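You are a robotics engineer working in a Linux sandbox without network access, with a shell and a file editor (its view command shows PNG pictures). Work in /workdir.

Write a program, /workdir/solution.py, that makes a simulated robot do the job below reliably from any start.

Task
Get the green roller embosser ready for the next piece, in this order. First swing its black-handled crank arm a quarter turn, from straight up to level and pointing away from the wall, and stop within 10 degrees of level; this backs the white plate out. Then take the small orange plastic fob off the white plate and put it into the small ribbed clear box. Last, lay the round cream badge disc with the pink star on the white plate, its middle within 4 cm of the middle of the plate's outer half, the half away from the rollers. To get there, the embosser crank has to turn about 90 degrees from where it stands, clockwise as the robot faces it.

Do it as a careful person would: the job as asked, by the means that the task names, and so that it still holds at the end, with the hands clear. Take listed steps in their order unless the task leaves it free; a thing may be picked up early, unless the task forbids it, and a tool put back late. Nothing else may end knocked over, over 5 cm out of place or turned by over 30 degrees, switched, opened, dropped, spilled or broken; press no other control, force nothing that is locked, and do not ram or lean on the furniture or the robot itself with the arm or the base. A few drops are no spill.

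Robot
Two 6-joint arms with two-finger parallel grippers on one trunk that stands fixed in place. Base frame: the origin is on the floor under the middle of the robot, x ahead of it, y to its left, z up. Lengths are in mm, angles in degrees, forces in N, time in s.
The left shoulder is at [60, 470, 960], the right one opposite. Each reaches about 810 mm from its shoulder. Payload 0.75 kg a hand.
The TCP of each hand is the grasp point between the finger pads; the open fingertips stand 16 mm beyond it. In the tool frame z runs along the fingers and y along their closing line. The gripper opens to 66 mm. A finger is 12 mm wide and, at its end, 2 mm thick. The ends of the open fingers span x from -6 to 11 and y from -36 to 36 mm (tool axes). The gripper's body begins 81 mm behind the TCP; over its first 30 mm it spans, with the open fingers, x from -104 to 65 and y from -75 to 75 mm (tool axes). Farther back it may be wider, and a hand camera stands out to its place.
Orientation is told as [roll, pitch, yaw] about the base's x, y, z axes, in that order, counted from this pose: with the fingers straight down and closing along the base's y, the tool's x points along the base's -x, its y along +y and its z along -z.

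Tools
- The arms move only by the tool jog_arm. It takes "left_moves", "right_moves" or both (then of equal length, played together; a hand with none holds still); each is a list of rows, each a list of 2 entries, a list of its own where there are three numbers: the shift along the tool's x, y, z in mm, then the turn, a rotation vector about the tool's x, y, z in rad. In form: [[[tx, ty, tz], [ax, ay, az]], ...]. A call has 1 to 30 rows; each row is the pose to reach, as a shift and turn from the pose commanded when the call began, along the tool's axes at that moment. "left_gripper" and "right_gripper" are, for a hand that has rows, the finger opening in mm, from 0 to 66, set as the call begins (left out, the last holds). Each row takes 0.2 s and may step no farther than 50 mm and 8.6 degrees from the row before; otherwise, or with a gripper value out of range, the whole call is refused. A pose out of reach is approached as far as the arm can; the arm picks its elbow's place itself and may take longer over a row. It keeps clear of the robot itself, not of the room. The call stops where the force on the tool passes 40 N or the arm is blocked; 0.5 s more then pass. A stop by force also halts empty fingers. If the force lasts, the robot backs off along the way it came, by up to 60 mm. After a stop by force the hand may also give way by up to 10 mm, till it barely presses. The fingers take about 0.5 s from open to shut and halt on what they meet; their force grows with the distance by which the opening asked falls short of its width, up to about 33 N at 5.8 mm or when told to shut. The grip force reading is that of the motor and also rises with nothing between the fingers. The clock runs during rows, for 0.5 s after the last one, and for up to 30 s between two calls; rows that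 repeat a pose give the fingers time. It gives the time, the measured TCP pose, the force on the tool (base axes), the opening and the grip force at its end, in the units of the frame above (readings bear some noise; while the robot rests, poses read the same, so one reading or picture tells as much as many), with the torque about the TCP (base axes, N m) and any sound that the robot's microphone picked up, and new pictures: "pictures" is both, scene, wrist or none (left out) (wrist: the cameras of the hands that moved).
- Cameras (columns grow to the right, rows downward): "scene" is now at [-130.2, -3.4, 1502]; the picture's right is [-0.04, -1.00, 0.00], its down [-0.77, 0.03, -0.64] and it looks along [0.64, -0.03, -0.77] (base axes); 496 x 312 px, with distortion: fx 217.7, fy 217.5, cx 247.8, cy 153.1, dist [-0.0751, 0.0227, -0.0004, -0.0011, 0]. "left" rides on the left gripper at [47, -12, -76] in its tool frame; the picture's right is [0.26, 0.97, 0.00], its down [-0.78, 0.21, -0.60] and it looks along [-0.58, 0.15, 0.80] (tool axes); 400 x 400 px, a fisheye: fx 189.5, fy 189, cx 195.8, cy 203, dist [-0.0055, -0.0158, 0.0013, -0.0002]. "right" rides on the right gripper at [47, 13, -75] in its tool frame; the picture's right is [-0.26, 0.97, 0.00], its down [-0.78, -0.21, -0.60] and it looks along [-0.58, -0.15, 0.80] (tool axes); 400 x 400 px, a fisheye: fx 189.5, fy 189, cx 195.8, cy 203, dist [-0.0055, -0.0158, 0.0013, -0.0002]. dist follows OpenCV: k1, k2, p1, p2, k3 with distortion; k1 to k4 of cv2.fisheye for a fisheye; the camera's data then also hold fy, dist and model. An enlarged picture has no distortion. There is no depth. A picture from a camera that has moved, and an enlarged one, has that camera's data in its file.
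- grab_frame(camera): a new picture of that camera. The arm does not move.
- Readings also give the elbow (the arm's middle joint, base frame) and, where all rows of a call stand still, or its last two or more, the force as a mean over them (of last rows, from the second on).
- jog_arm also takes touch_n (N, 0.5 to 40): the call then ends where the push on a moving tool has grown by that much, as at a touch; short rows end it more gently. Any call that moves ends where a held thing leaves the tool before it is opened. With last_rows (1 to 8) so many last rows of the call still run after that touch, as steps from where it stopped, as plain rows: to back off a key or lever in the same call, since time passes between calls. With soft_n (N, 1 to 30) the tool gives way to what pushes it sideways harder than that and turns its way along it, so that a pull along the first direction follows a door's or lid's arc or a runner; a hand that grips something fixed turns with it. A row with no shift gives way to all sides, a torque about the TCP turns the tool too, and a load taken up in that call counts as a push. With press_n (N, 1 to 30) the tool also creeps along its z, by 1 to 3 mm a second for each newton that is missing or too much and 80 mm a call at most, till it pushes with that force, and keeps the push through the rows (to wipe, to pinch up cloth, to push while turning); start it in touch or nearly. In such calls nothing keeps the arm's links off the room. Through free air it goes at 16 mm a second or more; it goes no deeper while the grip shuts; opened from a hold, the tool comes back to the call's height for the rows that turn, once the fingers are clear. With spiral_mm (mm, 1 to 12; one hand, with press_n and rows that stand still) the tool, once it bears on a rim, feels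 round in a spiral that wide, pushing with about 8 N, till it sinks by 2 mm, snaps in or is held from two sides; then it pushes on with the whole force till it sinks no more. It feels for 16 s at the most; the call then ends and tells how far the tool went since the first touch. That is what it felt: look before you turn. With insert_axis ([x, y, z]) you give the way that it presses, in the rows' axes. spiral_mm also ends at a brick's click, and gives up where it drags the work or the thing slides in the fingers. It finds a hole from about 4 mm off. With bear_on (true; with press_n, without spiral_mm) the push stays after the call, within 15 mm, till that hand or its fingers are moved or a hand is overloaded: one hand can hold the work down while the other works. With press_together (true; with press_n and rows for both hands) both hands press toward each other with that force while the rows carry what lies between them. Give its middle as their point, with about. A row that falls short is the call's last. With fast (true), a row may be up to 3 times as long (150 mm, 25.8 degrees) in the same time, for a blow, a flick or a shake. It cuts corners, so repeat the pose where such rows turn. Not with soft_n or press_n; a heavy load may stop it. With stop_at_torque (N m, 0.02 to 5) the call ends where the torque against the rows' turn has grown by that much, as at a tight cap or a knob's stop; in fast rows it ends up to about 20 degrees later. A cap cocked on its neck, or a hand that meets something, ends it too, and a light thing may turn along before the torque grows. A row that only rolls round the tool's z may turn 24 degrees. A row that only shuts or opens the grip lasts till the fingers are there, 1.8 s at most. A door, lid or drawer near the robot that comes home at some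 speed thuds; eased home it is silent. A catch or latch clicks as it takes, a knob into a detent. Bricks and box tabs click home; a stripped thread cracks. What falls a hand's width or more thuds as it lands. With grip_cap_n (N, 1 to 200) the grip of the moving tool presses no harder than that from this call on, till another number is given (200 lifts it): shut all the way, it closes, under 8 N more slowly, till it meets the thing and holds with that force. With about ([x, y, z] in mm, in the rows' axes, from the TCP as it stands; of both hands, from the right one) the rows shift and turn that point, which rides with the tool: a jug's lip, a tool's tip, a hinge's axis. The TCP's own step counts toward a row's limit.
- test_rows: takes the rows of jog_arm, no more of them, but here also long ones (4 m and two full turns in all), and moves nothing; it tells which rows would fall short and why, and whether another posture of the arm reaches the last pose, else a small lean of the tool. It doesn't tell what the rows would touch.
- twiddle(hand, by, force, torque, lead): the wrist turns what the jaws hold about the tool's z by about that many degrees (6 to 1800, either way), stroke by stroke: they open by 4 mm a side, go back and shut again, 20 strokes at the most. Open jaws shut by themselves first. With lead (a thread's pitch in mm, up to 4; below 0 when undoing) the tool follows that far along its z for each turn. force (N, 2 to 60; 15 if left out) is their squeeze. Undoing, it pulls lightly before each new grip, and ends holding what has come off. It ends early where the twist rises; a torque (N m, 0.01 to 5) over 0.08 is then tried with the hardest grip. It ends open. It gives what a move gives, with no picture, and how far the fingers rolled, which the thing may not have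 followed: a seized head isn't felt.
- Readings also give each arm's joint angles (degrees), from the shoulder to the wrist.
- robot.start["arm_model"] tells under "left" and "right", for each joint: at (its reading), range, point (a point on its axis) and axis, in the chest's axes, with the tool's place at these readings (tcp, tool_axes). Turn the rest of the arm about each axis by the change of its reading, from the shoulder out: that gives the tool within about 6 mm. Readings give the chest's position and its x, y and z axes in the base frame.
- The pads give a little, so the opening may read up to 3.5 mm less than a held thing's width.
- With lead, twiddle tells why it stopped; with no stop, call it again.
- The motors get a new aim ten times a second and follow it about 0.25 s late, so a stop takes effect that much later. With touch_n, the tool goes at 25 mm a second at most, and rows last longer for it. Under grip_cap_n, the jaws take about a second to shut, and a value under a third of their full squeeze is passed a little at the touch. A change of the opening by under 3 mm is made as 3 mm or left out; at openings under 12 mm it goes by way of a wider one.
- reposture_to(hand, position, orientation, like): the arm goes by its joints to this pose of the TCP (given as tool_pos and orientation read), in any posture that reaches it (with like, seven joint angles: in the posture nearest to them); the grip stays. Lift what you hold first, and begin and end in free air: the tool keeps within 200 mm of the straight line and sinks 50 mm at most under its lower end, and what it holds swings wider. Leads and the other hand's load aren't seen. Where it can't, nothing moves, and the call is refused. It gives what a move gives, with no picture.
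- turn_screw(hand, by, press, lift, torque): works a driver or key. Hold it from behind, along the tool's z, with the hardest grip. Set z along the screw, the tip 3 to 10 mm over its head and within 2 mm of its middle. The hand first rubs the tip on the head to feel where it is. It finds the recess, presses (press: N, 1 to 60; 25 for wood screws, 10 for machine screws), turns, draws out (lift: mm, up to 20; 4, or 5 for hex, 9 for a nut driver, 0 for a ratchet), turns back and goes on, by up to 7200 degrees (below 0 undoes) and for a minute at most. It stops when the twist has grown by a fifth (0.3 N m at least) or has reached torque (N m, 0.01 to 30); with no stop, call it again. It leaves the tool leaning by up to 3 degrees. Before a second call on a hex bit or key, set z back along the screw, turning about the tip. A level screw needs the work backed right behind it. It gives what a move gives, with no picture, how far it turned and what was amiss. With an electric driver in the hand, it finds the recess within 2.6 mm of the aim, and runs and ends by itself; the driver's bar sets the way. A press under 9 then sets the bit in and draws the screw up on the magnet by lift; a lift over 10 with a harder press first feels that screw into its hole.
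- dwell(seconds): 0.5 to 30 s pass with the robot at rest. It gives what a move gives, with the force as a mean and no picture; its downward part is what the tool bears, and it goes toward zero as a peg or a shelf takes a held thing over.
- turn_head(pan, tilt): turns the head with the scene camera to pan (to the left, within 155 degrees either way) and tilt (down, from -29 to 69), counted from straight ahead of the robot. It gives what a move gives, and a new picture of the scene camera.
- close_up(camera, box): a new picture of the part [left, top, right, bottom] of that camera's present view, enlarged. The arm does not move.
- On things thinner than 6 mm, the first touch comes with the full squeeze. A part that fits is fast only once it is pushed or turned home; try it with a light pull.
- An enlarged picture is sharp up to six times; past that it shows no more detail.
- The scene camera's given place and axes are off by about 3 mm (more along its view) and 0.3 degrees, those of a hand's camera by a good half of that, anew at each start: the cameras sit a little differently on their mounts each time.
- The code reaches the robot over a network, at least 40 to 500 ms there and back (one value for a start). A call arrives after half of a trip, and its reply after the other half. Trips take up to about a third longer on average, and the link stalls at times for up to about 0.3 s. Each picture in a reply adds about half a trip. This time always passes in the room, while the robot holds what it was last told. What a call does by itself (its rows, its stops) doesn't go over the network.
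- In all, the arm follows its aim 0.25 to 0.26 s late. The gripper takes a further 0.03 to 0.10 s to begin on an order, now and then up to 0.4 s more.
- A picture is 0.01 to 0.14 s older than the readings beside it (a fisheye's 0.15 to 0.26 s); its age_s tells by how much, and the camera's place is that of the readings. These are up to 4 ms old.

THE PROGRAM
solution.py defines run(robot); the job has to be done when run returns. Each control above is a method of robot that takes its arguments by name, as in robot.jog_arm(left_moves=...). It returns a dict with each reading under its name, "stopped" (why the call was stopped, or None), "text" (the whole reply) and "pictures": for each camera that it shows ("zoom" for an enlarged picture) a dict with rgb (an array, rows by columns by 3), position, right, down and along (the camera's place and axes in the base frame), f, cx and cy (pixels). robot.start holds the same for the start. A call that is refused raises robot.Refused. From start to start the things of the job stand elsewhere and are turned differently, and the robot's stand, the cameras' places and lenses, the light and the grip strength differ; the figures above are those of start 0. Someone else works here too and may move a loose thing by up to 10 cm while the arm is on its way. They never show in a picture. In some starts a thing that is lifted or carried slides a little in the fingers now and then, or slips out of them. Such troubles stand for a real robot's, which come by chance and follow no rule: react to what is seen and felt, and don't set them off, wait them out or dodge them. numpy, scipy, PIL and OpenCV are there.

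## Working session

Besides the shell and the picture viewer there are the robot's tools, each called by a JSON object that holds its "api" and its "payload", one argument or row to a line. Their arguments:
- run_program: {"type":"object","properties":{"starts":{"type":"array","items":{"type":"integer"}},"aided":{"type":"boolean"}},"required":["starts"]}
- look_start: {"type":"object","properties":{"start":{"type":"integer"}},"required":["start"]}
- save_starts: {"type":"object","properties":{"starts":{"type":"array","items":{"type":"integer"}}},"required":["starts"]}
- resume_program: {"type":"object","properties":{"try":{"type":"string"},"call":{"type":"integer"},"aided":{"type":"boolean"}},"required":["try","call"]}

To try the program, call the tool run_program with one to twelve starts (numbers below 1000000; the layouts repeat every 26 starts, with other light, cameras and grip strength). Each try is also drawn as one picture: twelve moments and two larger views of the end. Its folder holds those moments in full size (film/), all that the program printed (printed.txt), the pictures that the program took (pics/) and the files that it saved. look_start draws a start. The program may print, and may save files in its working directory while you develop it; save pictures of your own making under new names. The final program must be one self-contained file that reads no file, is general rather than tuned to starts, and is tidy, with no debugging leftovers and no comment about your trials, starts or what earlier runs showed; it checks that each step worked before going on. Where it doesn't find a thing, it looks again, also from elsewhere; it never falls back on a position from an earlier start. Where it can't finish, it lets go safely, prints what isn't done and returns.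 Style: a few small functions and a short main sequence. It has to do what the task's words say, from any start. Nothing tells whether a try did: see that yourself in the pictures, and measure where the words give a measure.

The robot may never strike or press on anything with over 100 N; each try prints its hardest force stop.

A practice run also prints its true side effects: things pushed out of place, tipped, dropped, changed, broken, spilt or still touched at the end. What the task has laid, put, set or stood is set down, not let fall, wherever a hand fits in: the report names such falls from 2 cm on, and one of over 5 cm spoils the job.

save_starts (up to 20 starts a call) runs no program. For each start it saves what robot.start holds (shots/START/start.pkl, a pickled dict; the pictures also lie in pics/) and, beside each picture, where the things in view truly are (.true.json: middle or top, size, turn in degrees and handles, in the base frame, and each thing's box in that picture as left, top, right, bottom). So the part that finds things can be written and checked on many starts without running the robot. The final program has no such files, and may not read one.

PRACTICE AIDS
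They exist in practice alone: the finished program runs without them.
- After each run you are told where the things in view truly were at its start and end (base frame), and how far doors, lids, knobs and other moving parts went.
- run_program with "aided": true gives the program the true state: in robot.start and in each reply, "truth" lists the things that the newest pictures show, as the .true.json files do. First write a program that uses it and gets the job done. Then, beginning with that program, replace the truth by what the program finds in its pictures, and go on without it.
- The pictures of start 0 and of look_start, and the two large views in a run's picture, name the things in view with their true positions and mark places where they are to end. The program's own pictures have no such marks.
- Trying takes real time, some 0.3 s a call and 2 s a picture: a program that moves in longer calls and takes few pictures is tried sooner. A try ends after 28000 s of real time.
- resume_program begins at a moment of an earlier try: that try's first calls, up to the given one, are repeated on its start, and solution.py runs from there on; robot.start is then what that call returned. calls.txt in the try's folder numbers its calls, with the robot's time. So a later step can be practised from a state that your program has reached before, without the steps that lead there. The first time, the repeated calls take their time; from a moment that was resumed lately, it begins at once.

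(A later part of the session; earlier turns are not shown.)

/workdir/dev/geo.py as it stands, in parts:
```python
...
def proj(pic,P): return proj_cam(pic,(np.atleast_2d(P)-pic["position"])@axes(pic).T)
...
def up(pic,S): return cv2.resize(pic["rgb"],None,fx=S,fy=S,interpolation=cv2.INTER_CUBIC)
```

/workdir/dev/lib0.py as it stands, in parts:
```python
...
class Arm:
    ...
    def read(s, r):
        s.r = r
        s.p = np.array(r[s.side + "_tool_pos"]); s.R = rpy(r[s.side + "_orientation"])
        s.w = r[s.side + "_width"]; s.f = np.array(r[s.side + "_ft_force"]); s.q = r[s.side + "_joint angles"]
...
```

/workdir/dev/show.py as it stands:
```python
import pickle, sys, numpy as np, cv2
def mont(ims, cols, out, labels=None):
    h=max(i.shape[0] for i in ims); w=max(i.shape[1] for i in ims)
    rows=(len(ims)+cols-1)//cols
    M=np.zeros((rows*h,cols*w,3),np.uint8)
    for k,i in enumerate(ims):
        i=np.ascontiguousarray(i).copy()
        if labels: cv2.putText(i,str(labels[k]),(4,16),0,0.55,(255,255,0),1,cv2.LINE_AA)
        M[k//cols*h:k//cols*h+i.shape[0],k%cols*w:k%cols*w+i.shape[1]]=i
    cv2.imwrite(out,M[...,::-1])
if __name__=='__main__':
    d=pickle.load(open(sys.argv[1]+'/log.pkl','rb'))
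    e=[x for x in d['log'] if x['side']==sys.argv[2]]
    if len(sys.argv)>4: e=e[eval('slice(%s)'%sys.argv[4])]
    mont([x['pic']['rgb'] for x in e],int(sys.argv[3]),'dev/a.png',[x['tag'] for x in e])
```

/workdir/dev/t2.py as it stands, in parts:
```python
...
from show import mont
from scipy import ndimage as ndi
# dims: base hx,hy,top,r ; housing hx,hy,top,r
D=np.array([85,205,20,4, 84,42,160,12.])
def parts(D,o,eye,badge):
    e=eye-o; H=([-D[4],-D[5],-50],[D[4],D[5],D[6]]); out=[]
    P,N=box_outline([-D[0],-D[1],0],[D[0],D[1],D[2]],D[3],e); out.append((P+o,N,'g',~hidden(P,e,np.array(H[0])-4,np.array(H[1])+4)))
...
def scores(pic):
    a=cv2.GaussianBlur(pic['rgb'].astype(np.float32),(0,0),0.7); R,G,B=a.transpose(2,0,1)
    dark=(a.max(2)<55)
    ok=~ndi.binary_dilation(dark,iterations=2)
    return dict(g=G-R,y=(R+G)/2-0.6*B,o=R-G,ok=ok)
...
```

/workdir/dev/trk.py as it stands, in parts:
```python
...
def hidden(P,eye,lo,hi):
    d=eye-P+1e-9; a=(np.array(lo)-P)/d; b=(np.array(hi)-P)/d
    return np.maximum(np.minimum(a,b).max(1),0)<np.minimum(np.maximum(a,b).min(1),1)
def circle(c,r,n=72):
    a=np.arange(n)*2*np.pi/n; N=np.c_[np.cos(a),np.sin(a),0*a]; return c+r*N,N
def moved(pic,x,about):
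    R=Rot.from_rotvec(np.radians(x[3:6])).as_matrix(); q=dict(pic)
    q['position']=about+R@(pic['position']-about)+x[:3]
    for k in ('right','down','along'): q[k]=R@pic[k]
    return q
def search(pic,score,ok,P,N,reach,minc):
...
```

View /workdir/dev/a.png

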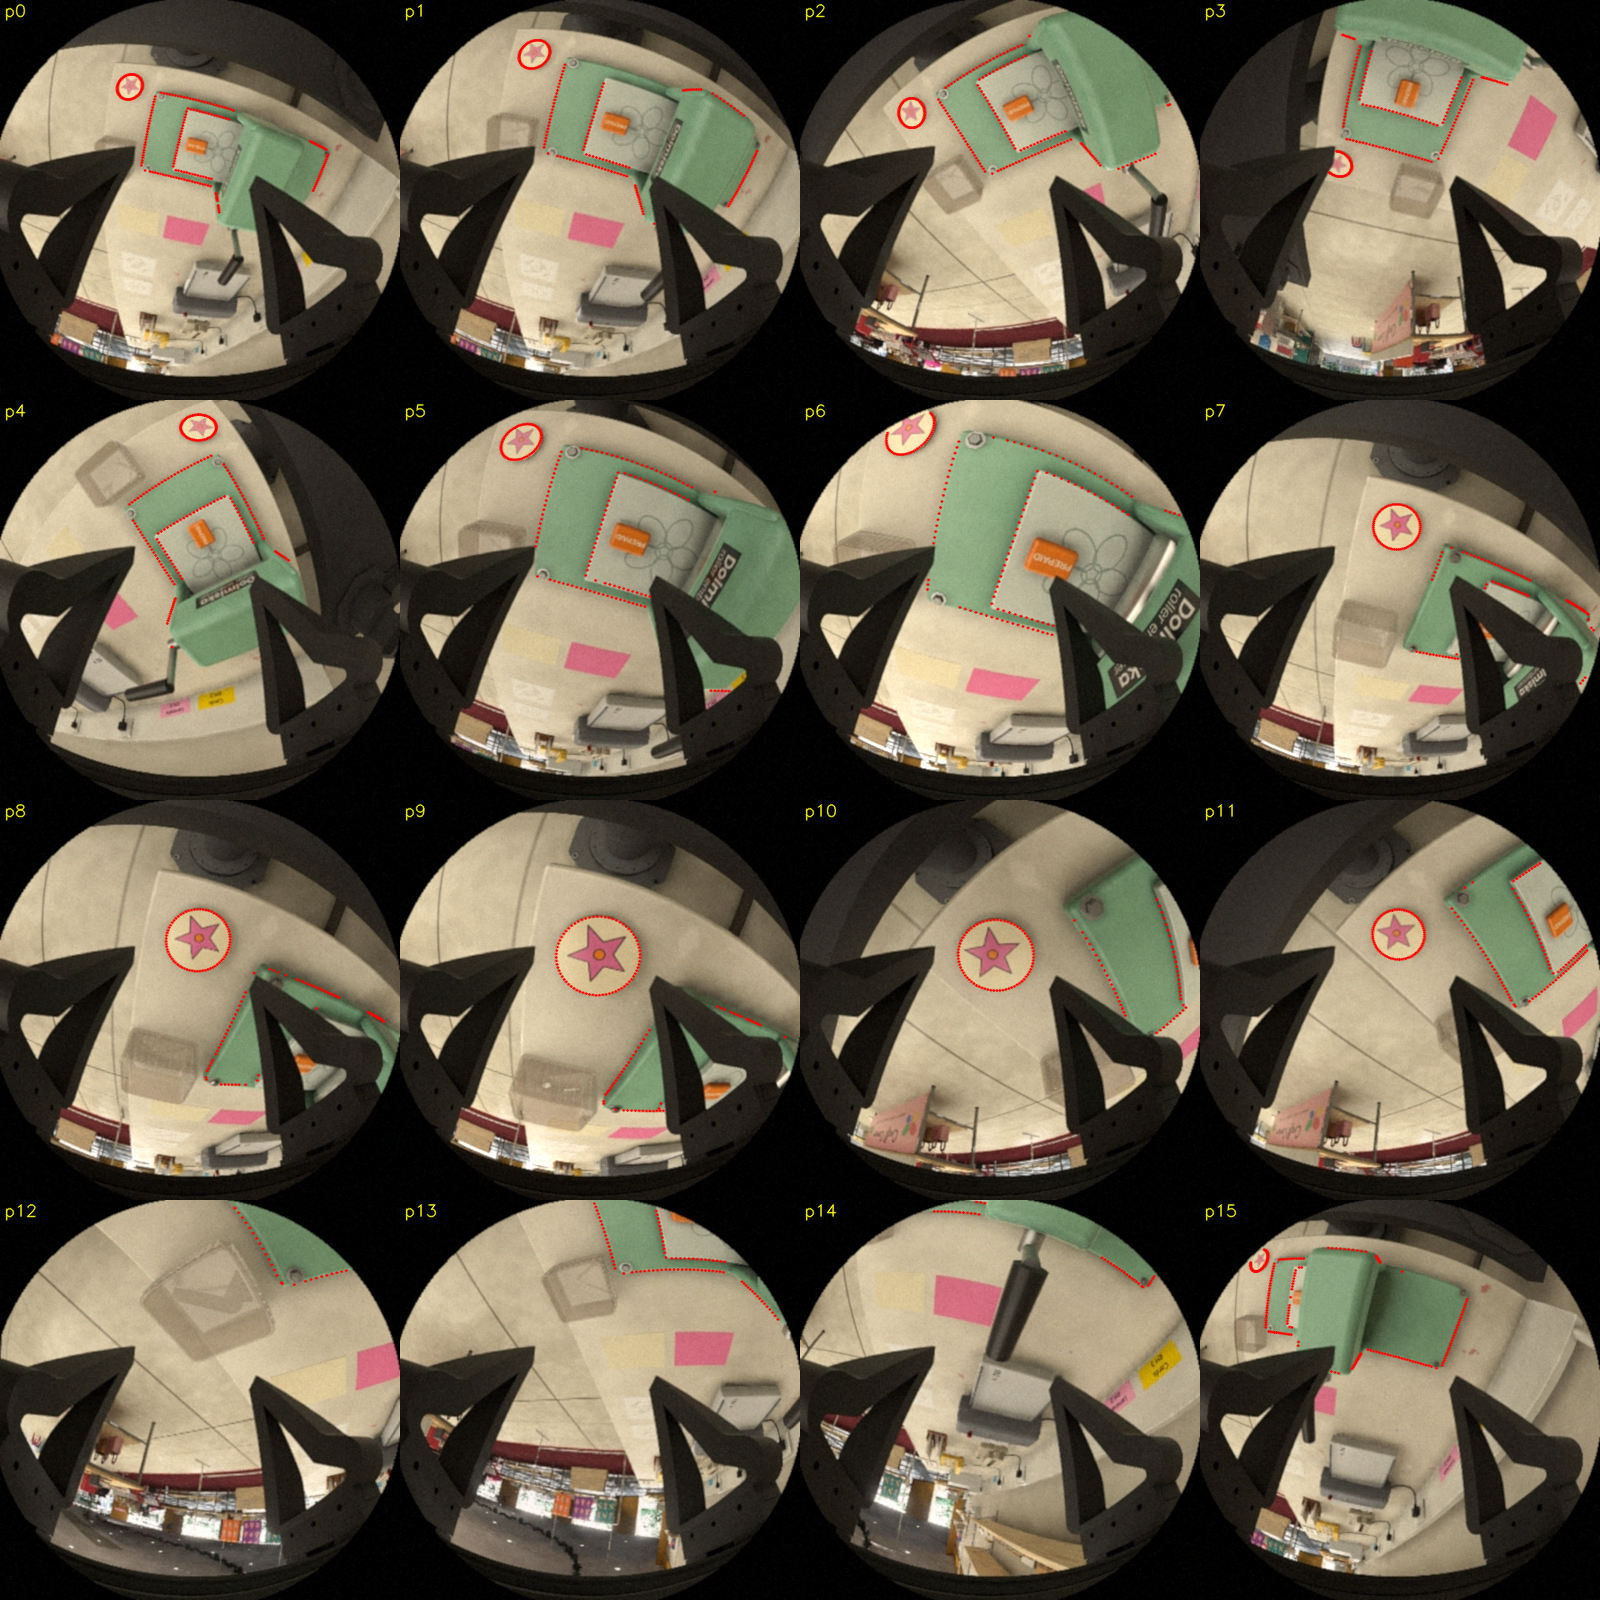

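```bash
cd /workdir; cat > dev/t3.py <<'E'
import sys; sys.path.insert(0,'dev')
from trk import *; import pickle
from show import mont
from t2 import scores
from scipy.sparse import lil_matrix
# dims: base hx,ylo,yhi,top,r ; housing hx,hy,top,r ; plate hx, ylo, z0 ; badge r
D=np.array([85,-205,205,20,4, 84,40,160,12., 64,-135,29])
def allpts(lo,hi,r,eye,ns):
    lo=np.array(lo,float)+r; hi=np.array(hi,float)-r; P=[];N=[];V=[]
    for k in range(3):
        i,j=(k+1)%3,(k+2)%3; n=ns[k]
        if n<1: continue
        for si in (-1,1):
            for sj in (-1,1):
                p=np.zeros((n,3)); p[:,k]=np.linspace(lo[k],hi[k],n+2)[1:-1]; p[:,i]=hi[i] if si>0 else lo[i]; p[:,j]=hi[j] if sj>0 else lo[j]
                d=p[0]-eye; m=np.zeros(3); m[i]=-d[j]; m[j]=d[i]; m/=np.linalg.norm(m)
                if m[i]*si+m[j]*sj<0: m=-m
                P.append(p+r*m); N.append(np.tile(m,(n,1))); V+= [m[i]*si>=0 and m[j]*sj>=0]*n
    return np.vstack(P),np.vstack(N),np.array(V)
def parts(D,o,eye,badge,vis=True):
    e=eye-o; H=np.array([[-D[5],-D[6],-50],[D[5],D[6],D[7]]]); out=[]
    P,N,V=allpts([-D[0],D[1],0],[D[0],D[2],D[3]],D[4],e,(20,50,0)); out.append((P+o,N,'g',vis and V&~hidden(P,e,H[0]-4,H[1]+4)))
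    P,N,V=allpts(H[0],H[1],D[8],e,(15,6,20)); far=P+(P-e)*3
    out.append((P+o,N,'g',vis and V&(P[:,2]>25)&~hidden(P,far,[-90,-210,-4],[90,210,32])))
    P,N,V=allpts([-D[9],D[10],21],[D[9],25,31],1,e,(20,20,0)); far=P+(P-e)*3
    out.append((P+o,-N,'g',vis and V&(P[:,1]<-50)&~hidden(P,e,H[0]-4,H[1]+4)&hidden(P,far,[-80,-200,19],[80,200,20])))
    P,N=circle(badge,D[11],36); out.append((P,N,'y',np.ones(len(P),bool)))
    return out
def observe(v,D,reach):
    q=moved(v['pic'],v['x'],v['p']); K=[];U=[];Nn=[];J=[]
    for j,(P,N,c,vis) in enumerate(parts(D,v['o'],q['position'],v['badge'])):
        vis=vis&((P-q['position'])@q['along']>0.5*np.linalg.norm(P-q['position'],axis=1))
        keep,u,n=search(q,v['S'][c],v['S']['ok'],P,N,reach,6); keep&=vis
        K.append(keep);U.append(u[keep]);Nn.append(n[keep]);J+=[j]*keep.sum()
    v['k'],v['u'],v['n'],v['j']=np.concatenate(K),np.vstack(U),np.vstack(Nn),np.array(J)
def res(v,x,D):
    q=moved(v['pic'],x,v['p']); P=np.vstack([t[0] for t in parts(D,v['o'],q['position'],v['badge'],False)])[v['k']]
    return ((proj(q,P)-v['u'])*v['n']).sum(1)
if __name__=='__main__':
    V=[]
    for pic,p,o,badge,x,obs,r,e in pickle.load(open('dev/all.pkl','rb')):
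        if e['tag'] in ('p12','p13','p14'): continue
        V.append(dict(pic=pic,p=p,o=o,badge=badge,x=x,e=e,S=scores(pic)))
    D0=D.copy()
    for reach in [12,10,8,6,4,3,3,2,2]:
      for v in V: observe(v,D,reach)
      for it in range(3):
        n=len(D)+6*len(V); A=np.zeros((n,n)); b=np.zeros(n); allr=[]
        for i,v in enumerate(V):
            r=res(v,v['x'],D); allr.append(r); w=1/(1+(r/max(.4,reach/3))**2)
            J=np.array([(res(v,v['x'],D+.01*e)-r)/.01 for e in np.eye(len(D))]+[(res(v,v['x']+.01*e,D)-r)/.01 for e in np.eye(6)]).T
            J=np.clip(J,-20,20)
            idx=np.r_[np.arange(len(D)),len(D)+6*i+np.arange(6)]
            A[np.ix_(idx,idx)]+=J.T@(J*w[:,None]); b[idx]-=J.T@(r*w)
            pr=np.r_[[1/100]*3,[1/400]*3]*(reach/2)**2; A[idx[-6:],idx[-6:]]+=pr; b[idx[-6:]]-=pr*v['x']
        pr=np.full(len(D),1e-2); pr[-1]=1e3; A[np.arange(len(D)),np.arange(len(D))]+=pr; b[:len(D)]-=pr*(D-D0)
        s=np.linalg.solve(A,b); D=D+s[:len(D)]
        for i,v in enumerate(V): v['x']=v['x']+s[len(D)+6*i:][:6]
      allr=np.concatenate(allr); print(reach,np.round(D,1),len(allr),np.median(abs(allr)))
    ims=[]
    for v in V:
        r=res(v,v['x'],D); print(v['e']['tag'],np.round(v['x'],1),'tool',np.round(v['e']['R'].T@v['x'][3:],1),len(r),np.round(np.median(abs(r)),2),v['e']['q'])
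        q=moved(v['pic'],v['x'],v['p']); im=up(q,2)
        for P,N,c,vis in parts(D,v['o'],q['position'],v['badge']):
            for w in proj(q,P[vis]): cv2.circle(im,tuple(np.round((w*2+.5)*16).astype(int)),14,(255,0,0),-1,cv2.LINE_AA,4)
        ims.append(im)
    mont([ims[-13],ims[-9],ims[-7],ims[-3]],2,'dev/a.png')
    pickle.dump([{k:v[k] for k in ('pic','p','o','badge','x','e')} for v in V],open('dev/all2.pkl','wb'))
E
time python3 dev/t3.py
```

```text
12 [  88.3 -208.9  206.5   23.6    7.1   89.    44.8  155.2    9.    68.
 -139.2   28.7] 5718 0.30558362763385294
10 [  88.8 -209.2  207.8   24.3    9.4   88.    43.5  154.8    4.9   68.1
 -139.1   28.8] 5788 0.25084831413809733
8 [  89.1 -209.4  208.2   24.9   10.7   87.4   43.1  154.7    3.2   68.1
 -139.2   28.8] 5757 0.2334936330499876
6 [  89.2 -209.4  208.1   25.2   11.5   86.9   42.7  154.5    2.    68.1
 -139.2   28.8] 5767 0.2190574555902815
4 [  89.3 -209.3  208.    25.5   11.9   86.7   42.5  154.3    1.6   68.1
 -139.1   28.8] 5806 0.21388422697430426
3 [  89.3 -209.3  208.1   25.6   12.2   86.7   42.5  154.1    1.4   68.
 -139.1   28.8] 5785 0.20732548573870951
3 [  89.3 -209.4  208.2   25.7   12.5   86.7   42.5  154.     1.5   68.
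 -139.2   28.8] 5788 0.20906594844239074
2 [  89.4 -209.4  208.3   25.8   12.8   86.8   42.5  154.     1.4   68.
 -139.2   28.9] 5764 0.20169464258188177
2 [  89.4 -209.4  208.4   26.    13.    86.8   42.5  153.9    1.3   68.
 -139.2   28.9] 5760 0.20165614589609146
start [ 0.1  6.6  1.4  1.8 -1.6 -4. ] tool [-1.9 -1.7  4. ] 172 0.21 [35.9, -6.2, 0.0, 63.4, 0.0, 123.3, 35.8]
p0 [ 5.4  5.8  4.1  1.9 -1.3 -4.6] tool [-1.9 -1.3  4.6] 191 0.18 [44.0, 13.9, 0.0, 58.9, -0.1, 107.3, 43.9]
p1 [ 5.5  4.3  3.9  2.3 -1.  -4.7] tool [-2.2 -1.   4.8] 186 0.16 [40.0, 22.1, 0.0, 60.3, -0.1, 97.0, 40.1]
p2 [ 4.9  1.9  3.1  2.2 -1.3 -4.9] tool [-2.4  0.6  4.9] 170 0.18 [39.9, 22.6, 0.0, 60.3, 0.0, 97.1, -5.1]
p3 [ 5.5  0.8  2.1  1.7 -0.9 -4.7] tool [-0.9  1.8  4.7] 150 0.23 [39.9, 22.8, 0.0, 60.1, 0.1, 97.3, -50.1]
p4 [ 3.2  5.8  3.1  2.3 -0.8 -4.7] tool [-1.1 -2.3  4.7] 154 0.18 [39.7, 22.9, 0.0, 60.2, 0.2, 97.4, 84.6]
p5 [ 4.6  5.5  3.   1.8 -1.3 -5.5] tool [-1.8 -1.3  5.5] 134 0.21 [40.6, 24.6, 0.0, 73.7, 0.0, 81.3, 41.3]
p6 [ 4.8  3.5  3.6  2.3 -1.  -5.9] tool [-2.3 -1.   5.9] 97 0.12 [41.4, 28.7, 0.0, 79.0, 0.0, 71.9, 41.6]
p7 [ 6.4  1.9  9.4  2.2 -0.6 -5.1] tool [-2.2 -0.6  5.1] 126 0.2 [58.2, 34.8, 0.0, 59.9, -0.2, 85.4, 58.5]
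p8 [ 3.1  1.8  7.3  2.5 -1.5 -5. ] tool [-2.4 -1.5  5. ] 95 0.33 [58.3, 37.2, 0.0, 68.4, -0.2, 74.1, 58.6]
p9 [ 1.7  3.6  5.3  0.7 -3.6 -5.4] tool [-0.7 -3.5  5.4] 74 0.33 [58.4, 39.7, 0.0, 71.8, -0.2, 68.1, 58.5]
p10 [ 2.9  2.4  5.5  0.7 -2.2 -6.5] tool [-2.6 -0.5  6.3] 84 0.17 [58.4, 39.5, 0.0, 69.3, -0.3, 74.0, -1.1]
p11 [ 2.6  3.6  5.6  0.4 -2.4 -5.7] tool [-2.5 -0.9  5.6] 117 0.22 [58.4, 36.4, 0.0, 60.5, -0.3, 85.8, -1.1]
p15 [ 3.7  3.2  3.   2.5 -0.1 -4.8] tool [-2.5 -0.1  4.7] 141 0.13 [11.5, 2.7, 0.0, 76.2, 0.3, 102.0, 11.3]
start [-2.8  2.3  1.5 -0.7  1.4 -4.3] tool [0.6 1.3 4.3] 166 0.17 [23.5, -17.3, 0.0, 74.3, 0.0, 123.3, 23.3]
p0 [-0.1  5.8  4.4 -0.6  2.  -4.1] tool [0.5 2.  4.1] 183 0.13 [43.5, -1.7, 0.0, 80.6, 0.0, 101.8, 43.3]
p1 [ 0.1  2.9  3.6 -0.4  2.  -3.6] tool [0.4 2.  3.6] 185 0.13 [39.2, 7.5, 0.0, 82.0, 0.0, 90.3, 39.1]
p2 [-1.7  3.5  2.7 -0.4  1.6 -3.6] tool [1.4 0.9 3.6] 168 0.13 [39.0, 7.7, 0.0, 82.1, -0.1, 90.2, -5.7]
p3 [ 0.6  4.9  2.5 -0.6  1.9 -3.5] tool [ 1.9 -0.6  3.5] 149 0.21 [39.0, 7.7, 0.0, 82.4, -0.2, 90.1, -50.6]
p4 [ 0.1  2.5  3.2 -0.5  1.9 -3.6] tool [-1.   1.7  3.6] 166 0.16 [39.0, 7.7, 0.0, 82.4, -0.3, 90.0, 83.8]
p5 [-0.9  3.7  4.  -0.7  1.8 -3.3] tool [0.7 1.8 3.3] 141 0.21 [39.9, 11.1, 0.0, 94.5, -0.2, 74.4, 40.4]
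p6 [-0.4  1.4  3.2  0.1  1.8 -3.2] tool [-0.   1.8  3.2] 107 0.17 [41.1, 16.1, 0.0, 99.4, -0.2, 64.3, 41.2]
p7 [ 0.7  2.5 10.1  0.2  2.7 -3.3] tool [-0.2  2.7  3.3] 120 0.22 [60.4, 19.9, 0.0, 84.5, -0.4, 76.0, 60.5]
p8 [-0.6  0.8  8.2  1.1  2.2 -2.4] tool [-1.1  2.2  2.4] 95 0.25 [60.5, 24.2, 0.0, 90.9, -0.5, 64.8, 60.7]
p9 [-2.   1.3  6.5  0.7  1.1 -2.1] tool [-0.7  1.1  2.1] 79 0.28 [60.5, 27.7, 0.0, 93.1, -0.5, 59.2, 60.8]
p10 [-2.6  6.5  5.2 -1.6  0.2 -3.6] tool [ 0.9 -1.3  3.6] 92 0.19 [60.5, 26.3, 0.0, 91.4, -0.4, 64.7, 0.7]
p11 [-3.7  8.1  5.6 -1.5  0.6 -3.8] tool [ 1.1 -1.1  3.8] 120 0.26 [60.6, 21.8, 0.0, 85.0, -0.4, 75.7, 0.7]
p15 [-0.8 -1.9  1.6 -1.1  1.4 -3.8] tool [1.1 1.4 3.8] 158 0.13 [3.5, -9.2, 0.0, 89.6, 0.2, 100.1, 3.4]
start [-1.   3.  -0.8 -2.4  0.9 -0.7] tool [2.4 0.9 0.7] 178 0.22 [36.7, -1.0, 0.0, 57.4, 0.0, 124.1, 36.6]
p0 [ 0.5  5.4  1.1 -2.4  2.2 -0.1] tool [2.4 2.2 0.1] 189 0.2 [53.8, 13.9, 0.0, 59.9, -0.1, 106.5, 53.5]
p1 [ 0.4  4.1  1.2 -2.5  2.   0.5] tool [ 2.5  2.  -0.5] 185 0.22 [48.6, 21.8, 0.0, 60.6, -0.1, 97.2, 48.5]
p2 [ 0.4  2.3  0.4 -2.5  1.9  0.5] tool [ 3.1 -0.5 -0.5] 169 0.24 [48.5, 22.4, 0.0, 60.6, -0.1, 97.1, 3.7]
p3 [ 1.4  0.6 -0.1 -2.6  2.3  0.7] tool [ 2.3 -2.6 -0.7] 147 0.24 [48.5, 22.4, 0.0, 60.6, -0.2, 96.9, -41.4]
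p4 [-1.2  5.5  1.  -2.6  2.   0.5] tool [ 0.4  3.3 -0.5] 170 0.25 [48.6, 22.5, 0.0, 60.7, -0.1, 96.9, 93.3]
p5 [-0.6  5.2  1.1 -3.1  1.8  1.2] tool [ 3.1  1.8 -1.2] 147 0.26 [49.1, 24.2, 0.0, 74.3, 0.0, 81.1, 49.4]
p6 [ 0.5  2.5  1.2 -2.3  2.   1.6] tool [ 2.3  2.  -1.7] 112 0.16 [49.8, 28.9, 0.0, 78.2, 0.0, 72.4, 49.7]
p7 [ 3.6  1.2  9.6 -1.3  4.5  1.1] tool [ 1.3  4.5 -1.1] 122 0.28 [65.5, 39.6, 0.0, 51.1, 0.0, 89.4, 65.5]
p8 [-1.2  1.2  7.1 -1.5  2.9  2.1] tool [ 1.5  2.9 -2.1] 90 0.27 [65.7, 41.2, 0.0, 60.5, -0.3, 77.9, 65.7]
p9 [-2.5  1.8  4.6 -2.   1.4  2.5] tool [ 1.9  1.3 -2.5] 78 0.31 [65.8, 44.0, 0.0, 63.6, -0.3, 72.1, 65.8]
p10 [-2.4  3.   3.2 -3.8  1.   1. ] tool [ 2.8 -2.8 -0.9] 83 0.39 [65.9, 44.0, 0.0, 60.7, -0.5, 77.8, 6.3]
p11 [-3.   5.8  4.5 -4.   1.5  0.4] tool [ 3.3 -2.6 -0.3] 117 0.3 [65.9, 41.7, 0.0, 51.8, -0.5, 89.2, 6.2]
p15 [ 0.4  0.6 -1.2 -3.   0.7  0.3] tool [ 3.   0.7 -0.3] 153 0.22 [21.7, -4.4, 0.0, 85.0, 0.1, 100.2, 21.5]
real	0m20.036s
user	0m19.821s
sys	0m0.364s
```

View /workdir/dev/a.png

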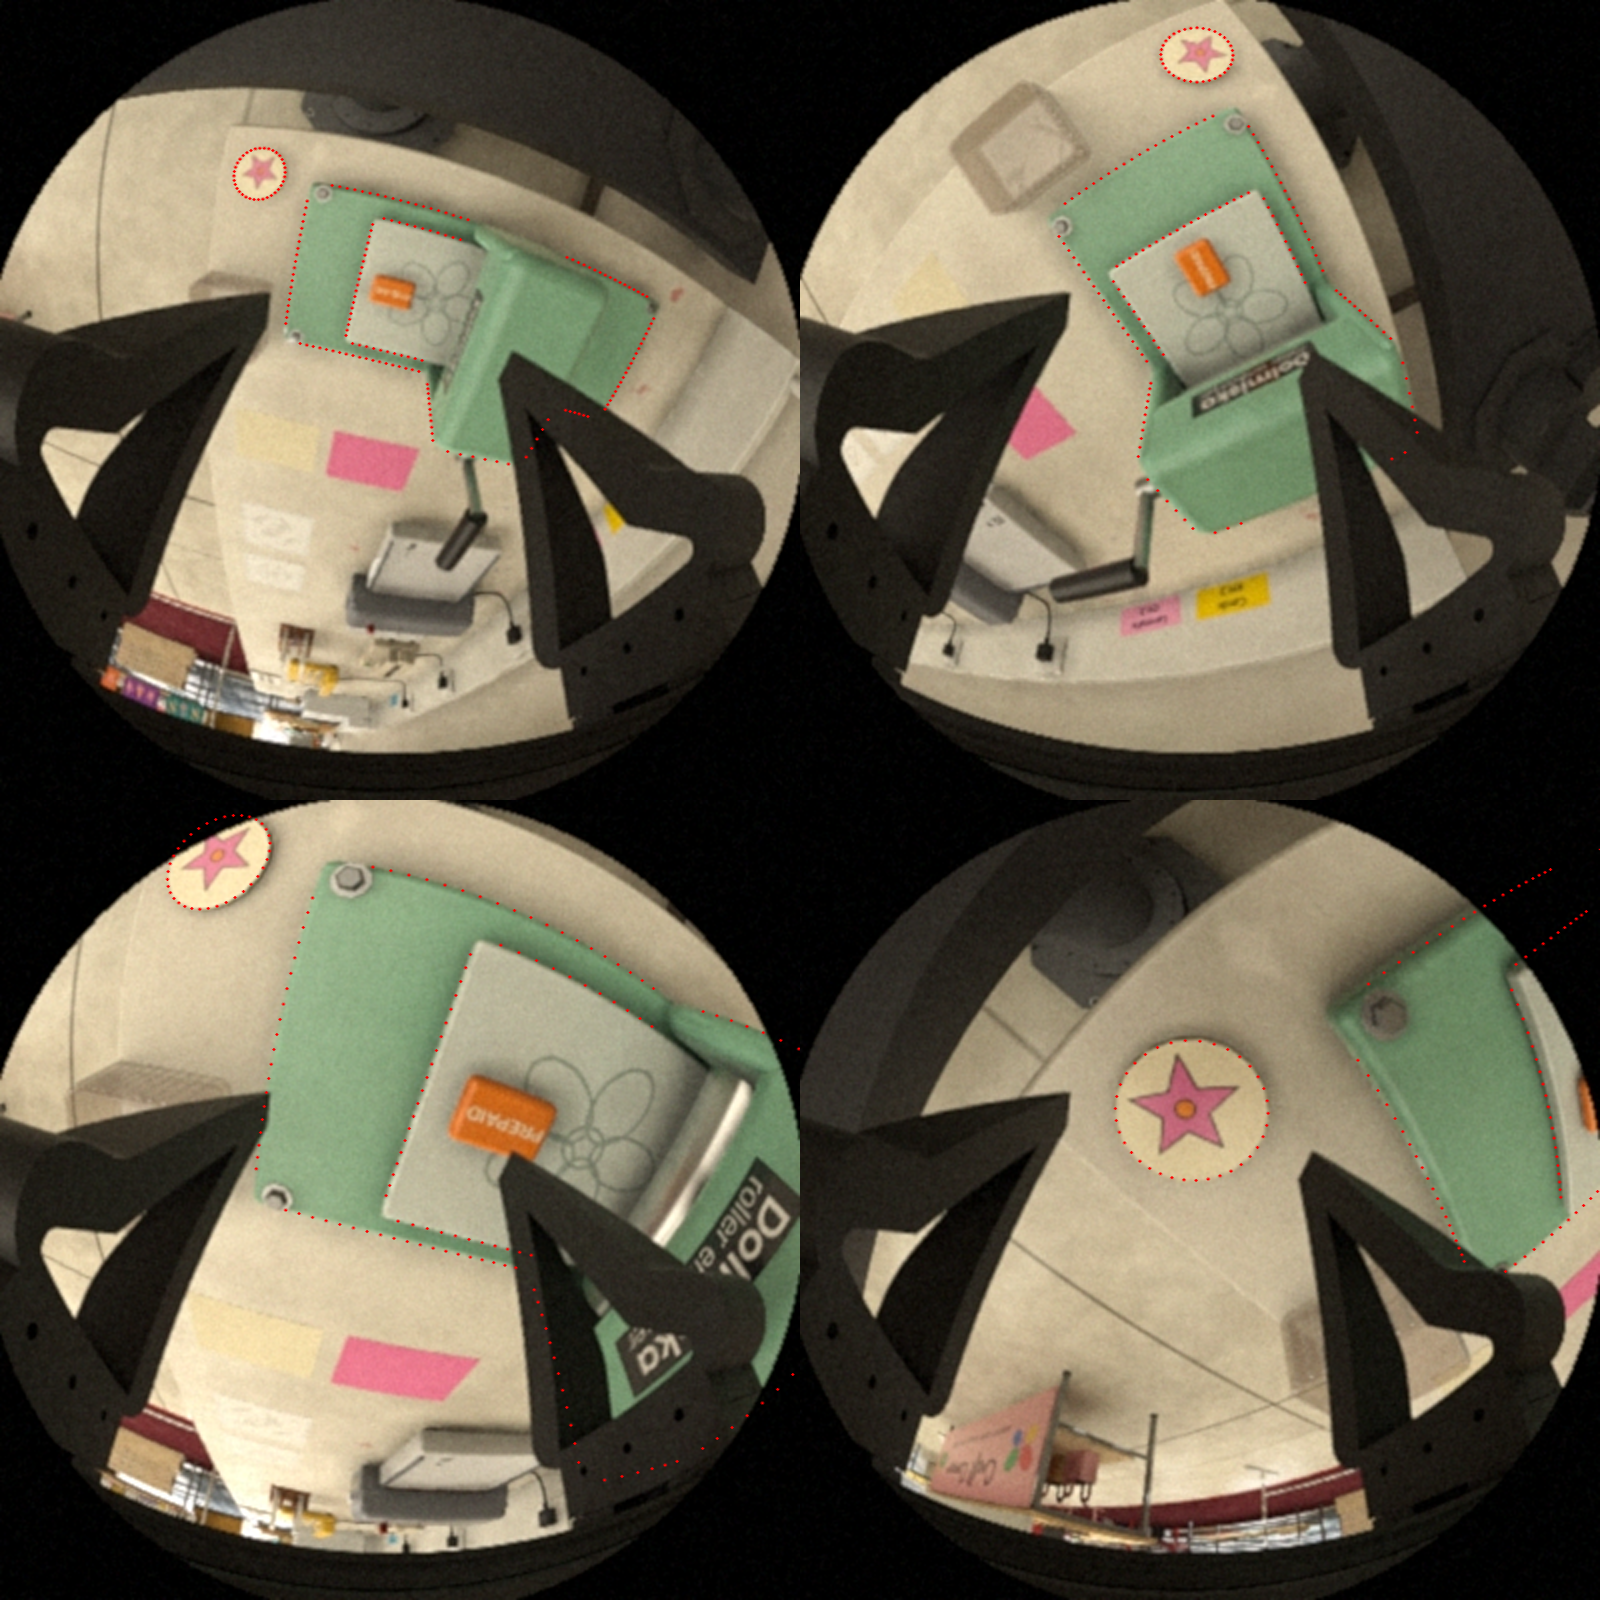

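```bash
cd /workdir; python3 - <<'E'
s=open('dev/t3.py').read()
s=s.replace("D=np.array([85,-205,205,20,4, 84,40,160,12., 64,-135,29])","D=np.array([90,-210,210,21,3, 87,42.5,154,3., 68,-139,29, 4,21,31])")
s=s.replace("allpts([-D[0],D[1],0]","allpts([-D[0],D[1],D[12]]").replace("[-D[9],D[10],21],[D[9],25,31]","[-D[9],D[10],D[13]],[D[9],25,D[14]]")
s=s.replace("pr[-1]=1e3","pr[[11,14]]=1e4; pr[[4,8]]=3")
s=s.replace("from t2 import scores","""from scipy import ndimage as ndi
def scores(pic):
    a=cv2.GaussianBlur(pic['rgb'].astype(np.float32),(0,0),0.7); R,G,B=a.transpose(2,0,1)
    ok=~ndi.binary_dilation(a.max(2)<50,iterations=2)
    return dict(g=200*(G-R)/(G+R+20),y=(R+G)/2-0.6*B,o=R-G,ok=ok)""")
s=s.replace("dev/all.pkl","dev/all.pkl").replace("[12,10,8,6,4,3,3,2,2]","[12,10,8,6,4,4,3,3,2,2]")
open('dev/t3.py','w').write(s)
E
time python3 dev/t3.py
```

```text
12 [  88.4 -208.6  207.8   19.1    2.    88.    42.5  152.8    3.1   68.3
 -139.9   29.     3.    22.8   31. ] 5887 0.3001801061991795
10 [  88.6 -208.6  208.4   19.     2.5   87.2   42.4  154.5    2.8   68.3
 -139.5   29.     3.2   22.4   31. ] 5889 0.26412157419589705
8 [  88.9 -208.6  208.7   19.3    2.9   87.1   42.3  155.1    2.7   68.4
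 -139.7   29.     4.3   23.3   31. ] 5821 0.23724774525604123
6 [  88.9 -208.6  208.6   19.8    3.3   87.    42.3  155.2    2.6   68.5
 -139.7   29.     4.4   23.9   31. ] 5814 0.22367122268644912
4 [  88.9 -208.5  208.6   20.1    3.4   87.    42.3  155.1    2.6   68.5
 -139.7   29.     4.8   24.7   31. ] 5775 0.20513141522996475
4 [  88.9 -208.5  208.6   20.2    3.5   87.    42.3  155.1    2.6   68.5
 -139.8   29.     4.7   24.8   31. ] 5779 0.20624950534792397
3 [  88.9 -208.5  208.6   20.1    3.5   87.    42.3  154.9    2.6   68.5
 -139.8   29.     5.1   25.2   31. ] 5745 0.19910461778082753
3 [  88.9 -208.5  208.6   20.1    3.5   87.    42.3  154.9    2.6   68.5
 -139.8   29.     5.2   25.3   31. ] 5744 0.1991249014669324
2 [  88.8 -208.5  208.6   20.     3.4   87.1   42.4  154.7    2.7   68.4
 -139.8   29.     5.5   25.5   31. ] 5733 0.18928487925425833
2 [  88.8 -208.5  208.6   20.     3.4   87.1   42.4  154.6    2.7   68.4
 -139.8   29.     5.5   25.6   31. ] 5729 0.1896208946654574
start [-0.1  5.4  2.   2.  -1.7 -4.1] tool [-2.  -1.7  4. ] 168 0.2 [35.9, -6.2, 0.0, 63.4, 0.0, 123.3, 35.8]
p0 [ 3.8  4.6  3.3  2.2 -1.7 -4.7] tool [-2.2 -1.7  4.7] 188 0.19 [44.0, 13.9, 0.0, 58.9, -0.1, 107.3, 43.9]
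p1 [ 4.8  3.9  3.7  2.4 -1.3 -4.8] tool [-2.3 -1.3  4.8] 182 0.16 [40.0, 22.1, 0.0, 60.3, -0.1, 97.0, 40.1]
p2 [ 4.7  2.   3.4  2.1 -1.4 -4.9] tool [-2.5  0.5  4.9] 165 0.14 [39.9, 22.6, 0.0, 60.3, 0.0, 97.1, -5.1]
p3 [ 4.9  1.1  2.7  1.7 -1.1 -4.7] tool [-1.1  1.7  4.7] 149 0.17 [39.9, 22.8, 0.0, 60.1, 0.1, 97.3, -50.1]
p4 [ 2.9  5.2  3.3  2.5 -0.9 -4.8] tool [-1.1 -2.5  4.8] 152 0.12 [39.7, 22.9, 0.0, 60.2, 0.2, 97.4, 84.6]
p5 [ 4.3  5.2  3.2  1.9 -1.5 -5.5] tool [-1.9 -1.4  5.5] 130 0.16 [40.6, 24.6, 0.0, 73.7, 0.0, 81.3, 41.3]
p6 [ 3.8  3.8  3.7  2.2 -1.5 -5.8] tool [-2.2 -1.5  5.8] 99 0.14 [41.4, 28.7, 0.0, 79.0, 0.0, 71.9, 41.6]
p7 [ 5.5  4.2  9.8  1.4 -1.  -5.4] tool [-1.4 -1.   5.4] 125 0.21 [58.2, 34.8, 0.0, 59.9, -0.2, 85.4, 58.5]
p8 [ 4.3  1.   7.9  3.  -0.6 -5.2] tool [-2.9 -0.6  5.2] 101 0.27 [58.3, 37.2, 0.0, 68.4, -0.2, 74.1, 58.6]
p9 [ 3.7  1.   6.7  3.3 -0.6 -5. ] tool [-3.3 -0.6  5. ] 84 0.35 [58.4, 39.7, 0.0, 71.8, -0.2, 68.1, 58.5]
p10 [ 3.4  1.4  5.5  1.4 -1.5 -5.7] tool [-2.3  0.5  5.6] 90 0.29 [58.4, 39.5, 0.0, 69.3, -0.3, 74.0, -1.1]
p11 [ 4.4  3.8  7.4  0.5 -1.6 -5.6] tool [-1.9 -0.4  5.5] 119 0.11 [58.4, 36.4, 0.0, 60.5, -0.3, 85.8, -1.1]
p15 [ 3.   3.4  3.2  2.5 -0.4 -4.8] tool [-2.6 -0.3  4.7] 138 0.16 [11.5, 2.7, 0.0, 76.2, 0.3, 102.0, 11.3]
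start [-5.5  2.2  1.8 -0.6  0.9 -4.3] tool [0.6 0.9 4.3] 164 0.19 [23.5, -17.3, 0.0, 74.3, 0.0, 123.3, 23.3]
p0 [-1.4  4.5  3.7 -0.3  1.7 -4. ] tool [0.3 1.7 4.1] 178 0.13 [43.5, -1.7, 0.0, 80.6, 0.0, 101.8, 43.3]
p1 [-0.7  2.6  3.5 -0.3  1.8 -3.7] tool [0.3 1.8 3.7] 182 0.14 [39.2, 7.5, 0.0, 82.0, 0.0, 90.3, 39.1]
p2 [-1.5  3.6  2.9 -0.4  1.6 -3.7] tool [1.4 0.9 3.7] 166 0.11 [39.0, 7.7, 0.0, 82.1, -0.1, 90.2, -5.7]
p3 [ 0.5  5.2  2.9 -0.7  1.8 -3.5] tool [ 1.8 -0.7  3.5] 147 0.17 [39.0, 7.7, 0.0, 82.4, -0.2, 90.1, -50.6]
p4 [ 0.1  2.   3.3 -0.3  1.9 -3.6] tool [-1.1  1.6  3.6] 162 0.14 [39.0, 7.7, 0.0, 82.4, -0.3, 90.0, 83.8]
p5 [-0.9  3.4  4.2 -0.6  1.8 -3.3] tool [0.6 1.8 3.3] 138 0.2 [39.9, 11.1, 0.0, 94.5, -0.2, 74.4, 40.4]
p6 [-0.7  1.7  3.3  0.   1.7 -3.1] tool [-0.   1.7  3.1] 106 0.18 [41.1, 16.1, 0.0, 99.4, -0.2, 64.3, 41.2]
p7 [ 0.7  4.4 10.7 -0.4  2.6 -3.5] tool [0.4 2.6 3.6] 122 0.21 [60.4, 19.9, 0.0, 84.5, -0.4, 76.0, 60.5]
p8 [ 0.5  0.1  8.7  1.5  3.  -2.6] tool [-1.5  3.   2.7] 103 0.22 [60.5, 24.2, 0.0, 90.9, -0.5, 64.8, 60.7]
p9 [-0.4 -0.3  7.5  2.3  3.2 -1.8] tool [-2.3  3.2  1.9] 85 0.34 [60.5, 27.7, 0.0, 93.1, -0.5, 59.2, 60.8]
p10 [-1.2  4.8  6.5 -0.1  1.8 -3.1] tool [1.5 0.8 3.2] 92 0.27 [60.5, 26.3, 0.0, 91.4, -0.4, 64.7, 0.7]
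p11 [-0.7  7.1  7.9 -0.9  1.9 -3.5] tool [1.9 0.1 3.6] 121 0.16 [60.6, 21.8, 0.0, 85.0, -0.4, 75.7, 0.7]
p15 [-1.8 -1.7  2.  -1.1  1.1 -3.8] tool [1.1 1.1 3.8] 156 0.09 [3.5, -9.2, 0.0, 89.6, 0.2, 100.1, 3.4]
start [-2.4  3.2 -0.  -2.4  0.7 -0.7] tool [2.4 0.7 0.8] 174 0.22 [36.7, -1.0, 0.0, 57.4, 0.0, 124.1, 36.6]
p0 [ 0.1  5.   1.1 -2.3  2.  -0.1] tool [2.3 2.  0.1] 183 0.23 [53.8, 13.9, 0.0, 59.9, -0.1, 106.5, 53.5]
p1 [-0.6  4.   1.3 -2.5  1.7  0.4] tool [ 2.5  1.7 -0.5] 178 0.21 [48.6, 21.8, 0.0, 60.6, -0.1, 97.2, 48.5]
p2 [ 0.6  2.3  0.7 -2.5  1.9  0.4] tool [ 3.1 -0.4 -0.4] 165 0.23 [48.5, 22.4, 0.0, 60.6, -0.1, 97.1, 3.7]
p3 [ 1.4  1.   0.3 -2.7  2.3  0.6] tool [ 2.3 -2.6 -0.6] 144 0.23 [48.5, 22.4, 0.0, 60.6, -0.2, 96.9, -41.4]
p4 [-1.2  5.9  1.5 -2.6  2.   0.5] tool [ 0.4  3.2 -0.5] 167 0.24 [48.6, 22.5, 0.0, 60.7, -0.1, 96.9, 93.3]
p5 [-0.5  4.9  1.2 -3.   1.8  1.2] tool [ 3.   1.8 -1.2] 143 0.19 [49.1, 24.2, 0.0, 74.3, 0.0, 81.1, 49.4]
p6 [-0.   3.1  1.5 -2.5  1.8  1.7] tool [ 2.5  1.8 -1.7] 109 0.18 [49.8, 28.9, 0.0, 78.2, 0.0, 72.4, 49.7]
p7 [ 1.8  3.   9.6 -1.9  3.9  0.9] tool [ 1.9  3.9 -0.9] 124 0.27 [65.5, 39.6, 0.0, 51.1, 0.0, 89.4, 65.5]
p8 [-0.   0.6  8.  -1.1  3.7  1.9] tool [ 1.1  3.7 -1.9] 97 0.24 [65.7, 41.2, 0.0, 60.5, -0.3, 77.9, 65.7]
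p9 [-1.9  1.5  5.5 -1.8  2.4  2.5] tool [ 1.8  2.4 -2.5] 79 0.3 [65.8, 44.0, 0.0, 63.6, -0.3, 72.1, 65.8]
p10 [-1.1  1.2  4.4 -2.1  2.6  1.8] tool [ 3.3 -0.5 -1.7] 85 0.29 [65.9, 44.0, 0.0, 60.7, -0.5, 77.8, 6.3]
p11 [ 0.   4.   6.8 -3.   2.9  0.8] tool [ 4.1 -1.1 -0.6] 117 0.18 [65.9, 41.7, 0.0, 51.8, -0.5, 89.2, 6.2]
p15 [-0.8  0.9 -0.7 -2.9  0.4  0.3] tool [ 2.9  0.4 -0.3] 152 0.21 [21.7, -4.4, 0.0, 85.0, 0.1, 100.2, 21.5]
real	0m24.942s
user	0m24.774s
sys	0m0.296s
```

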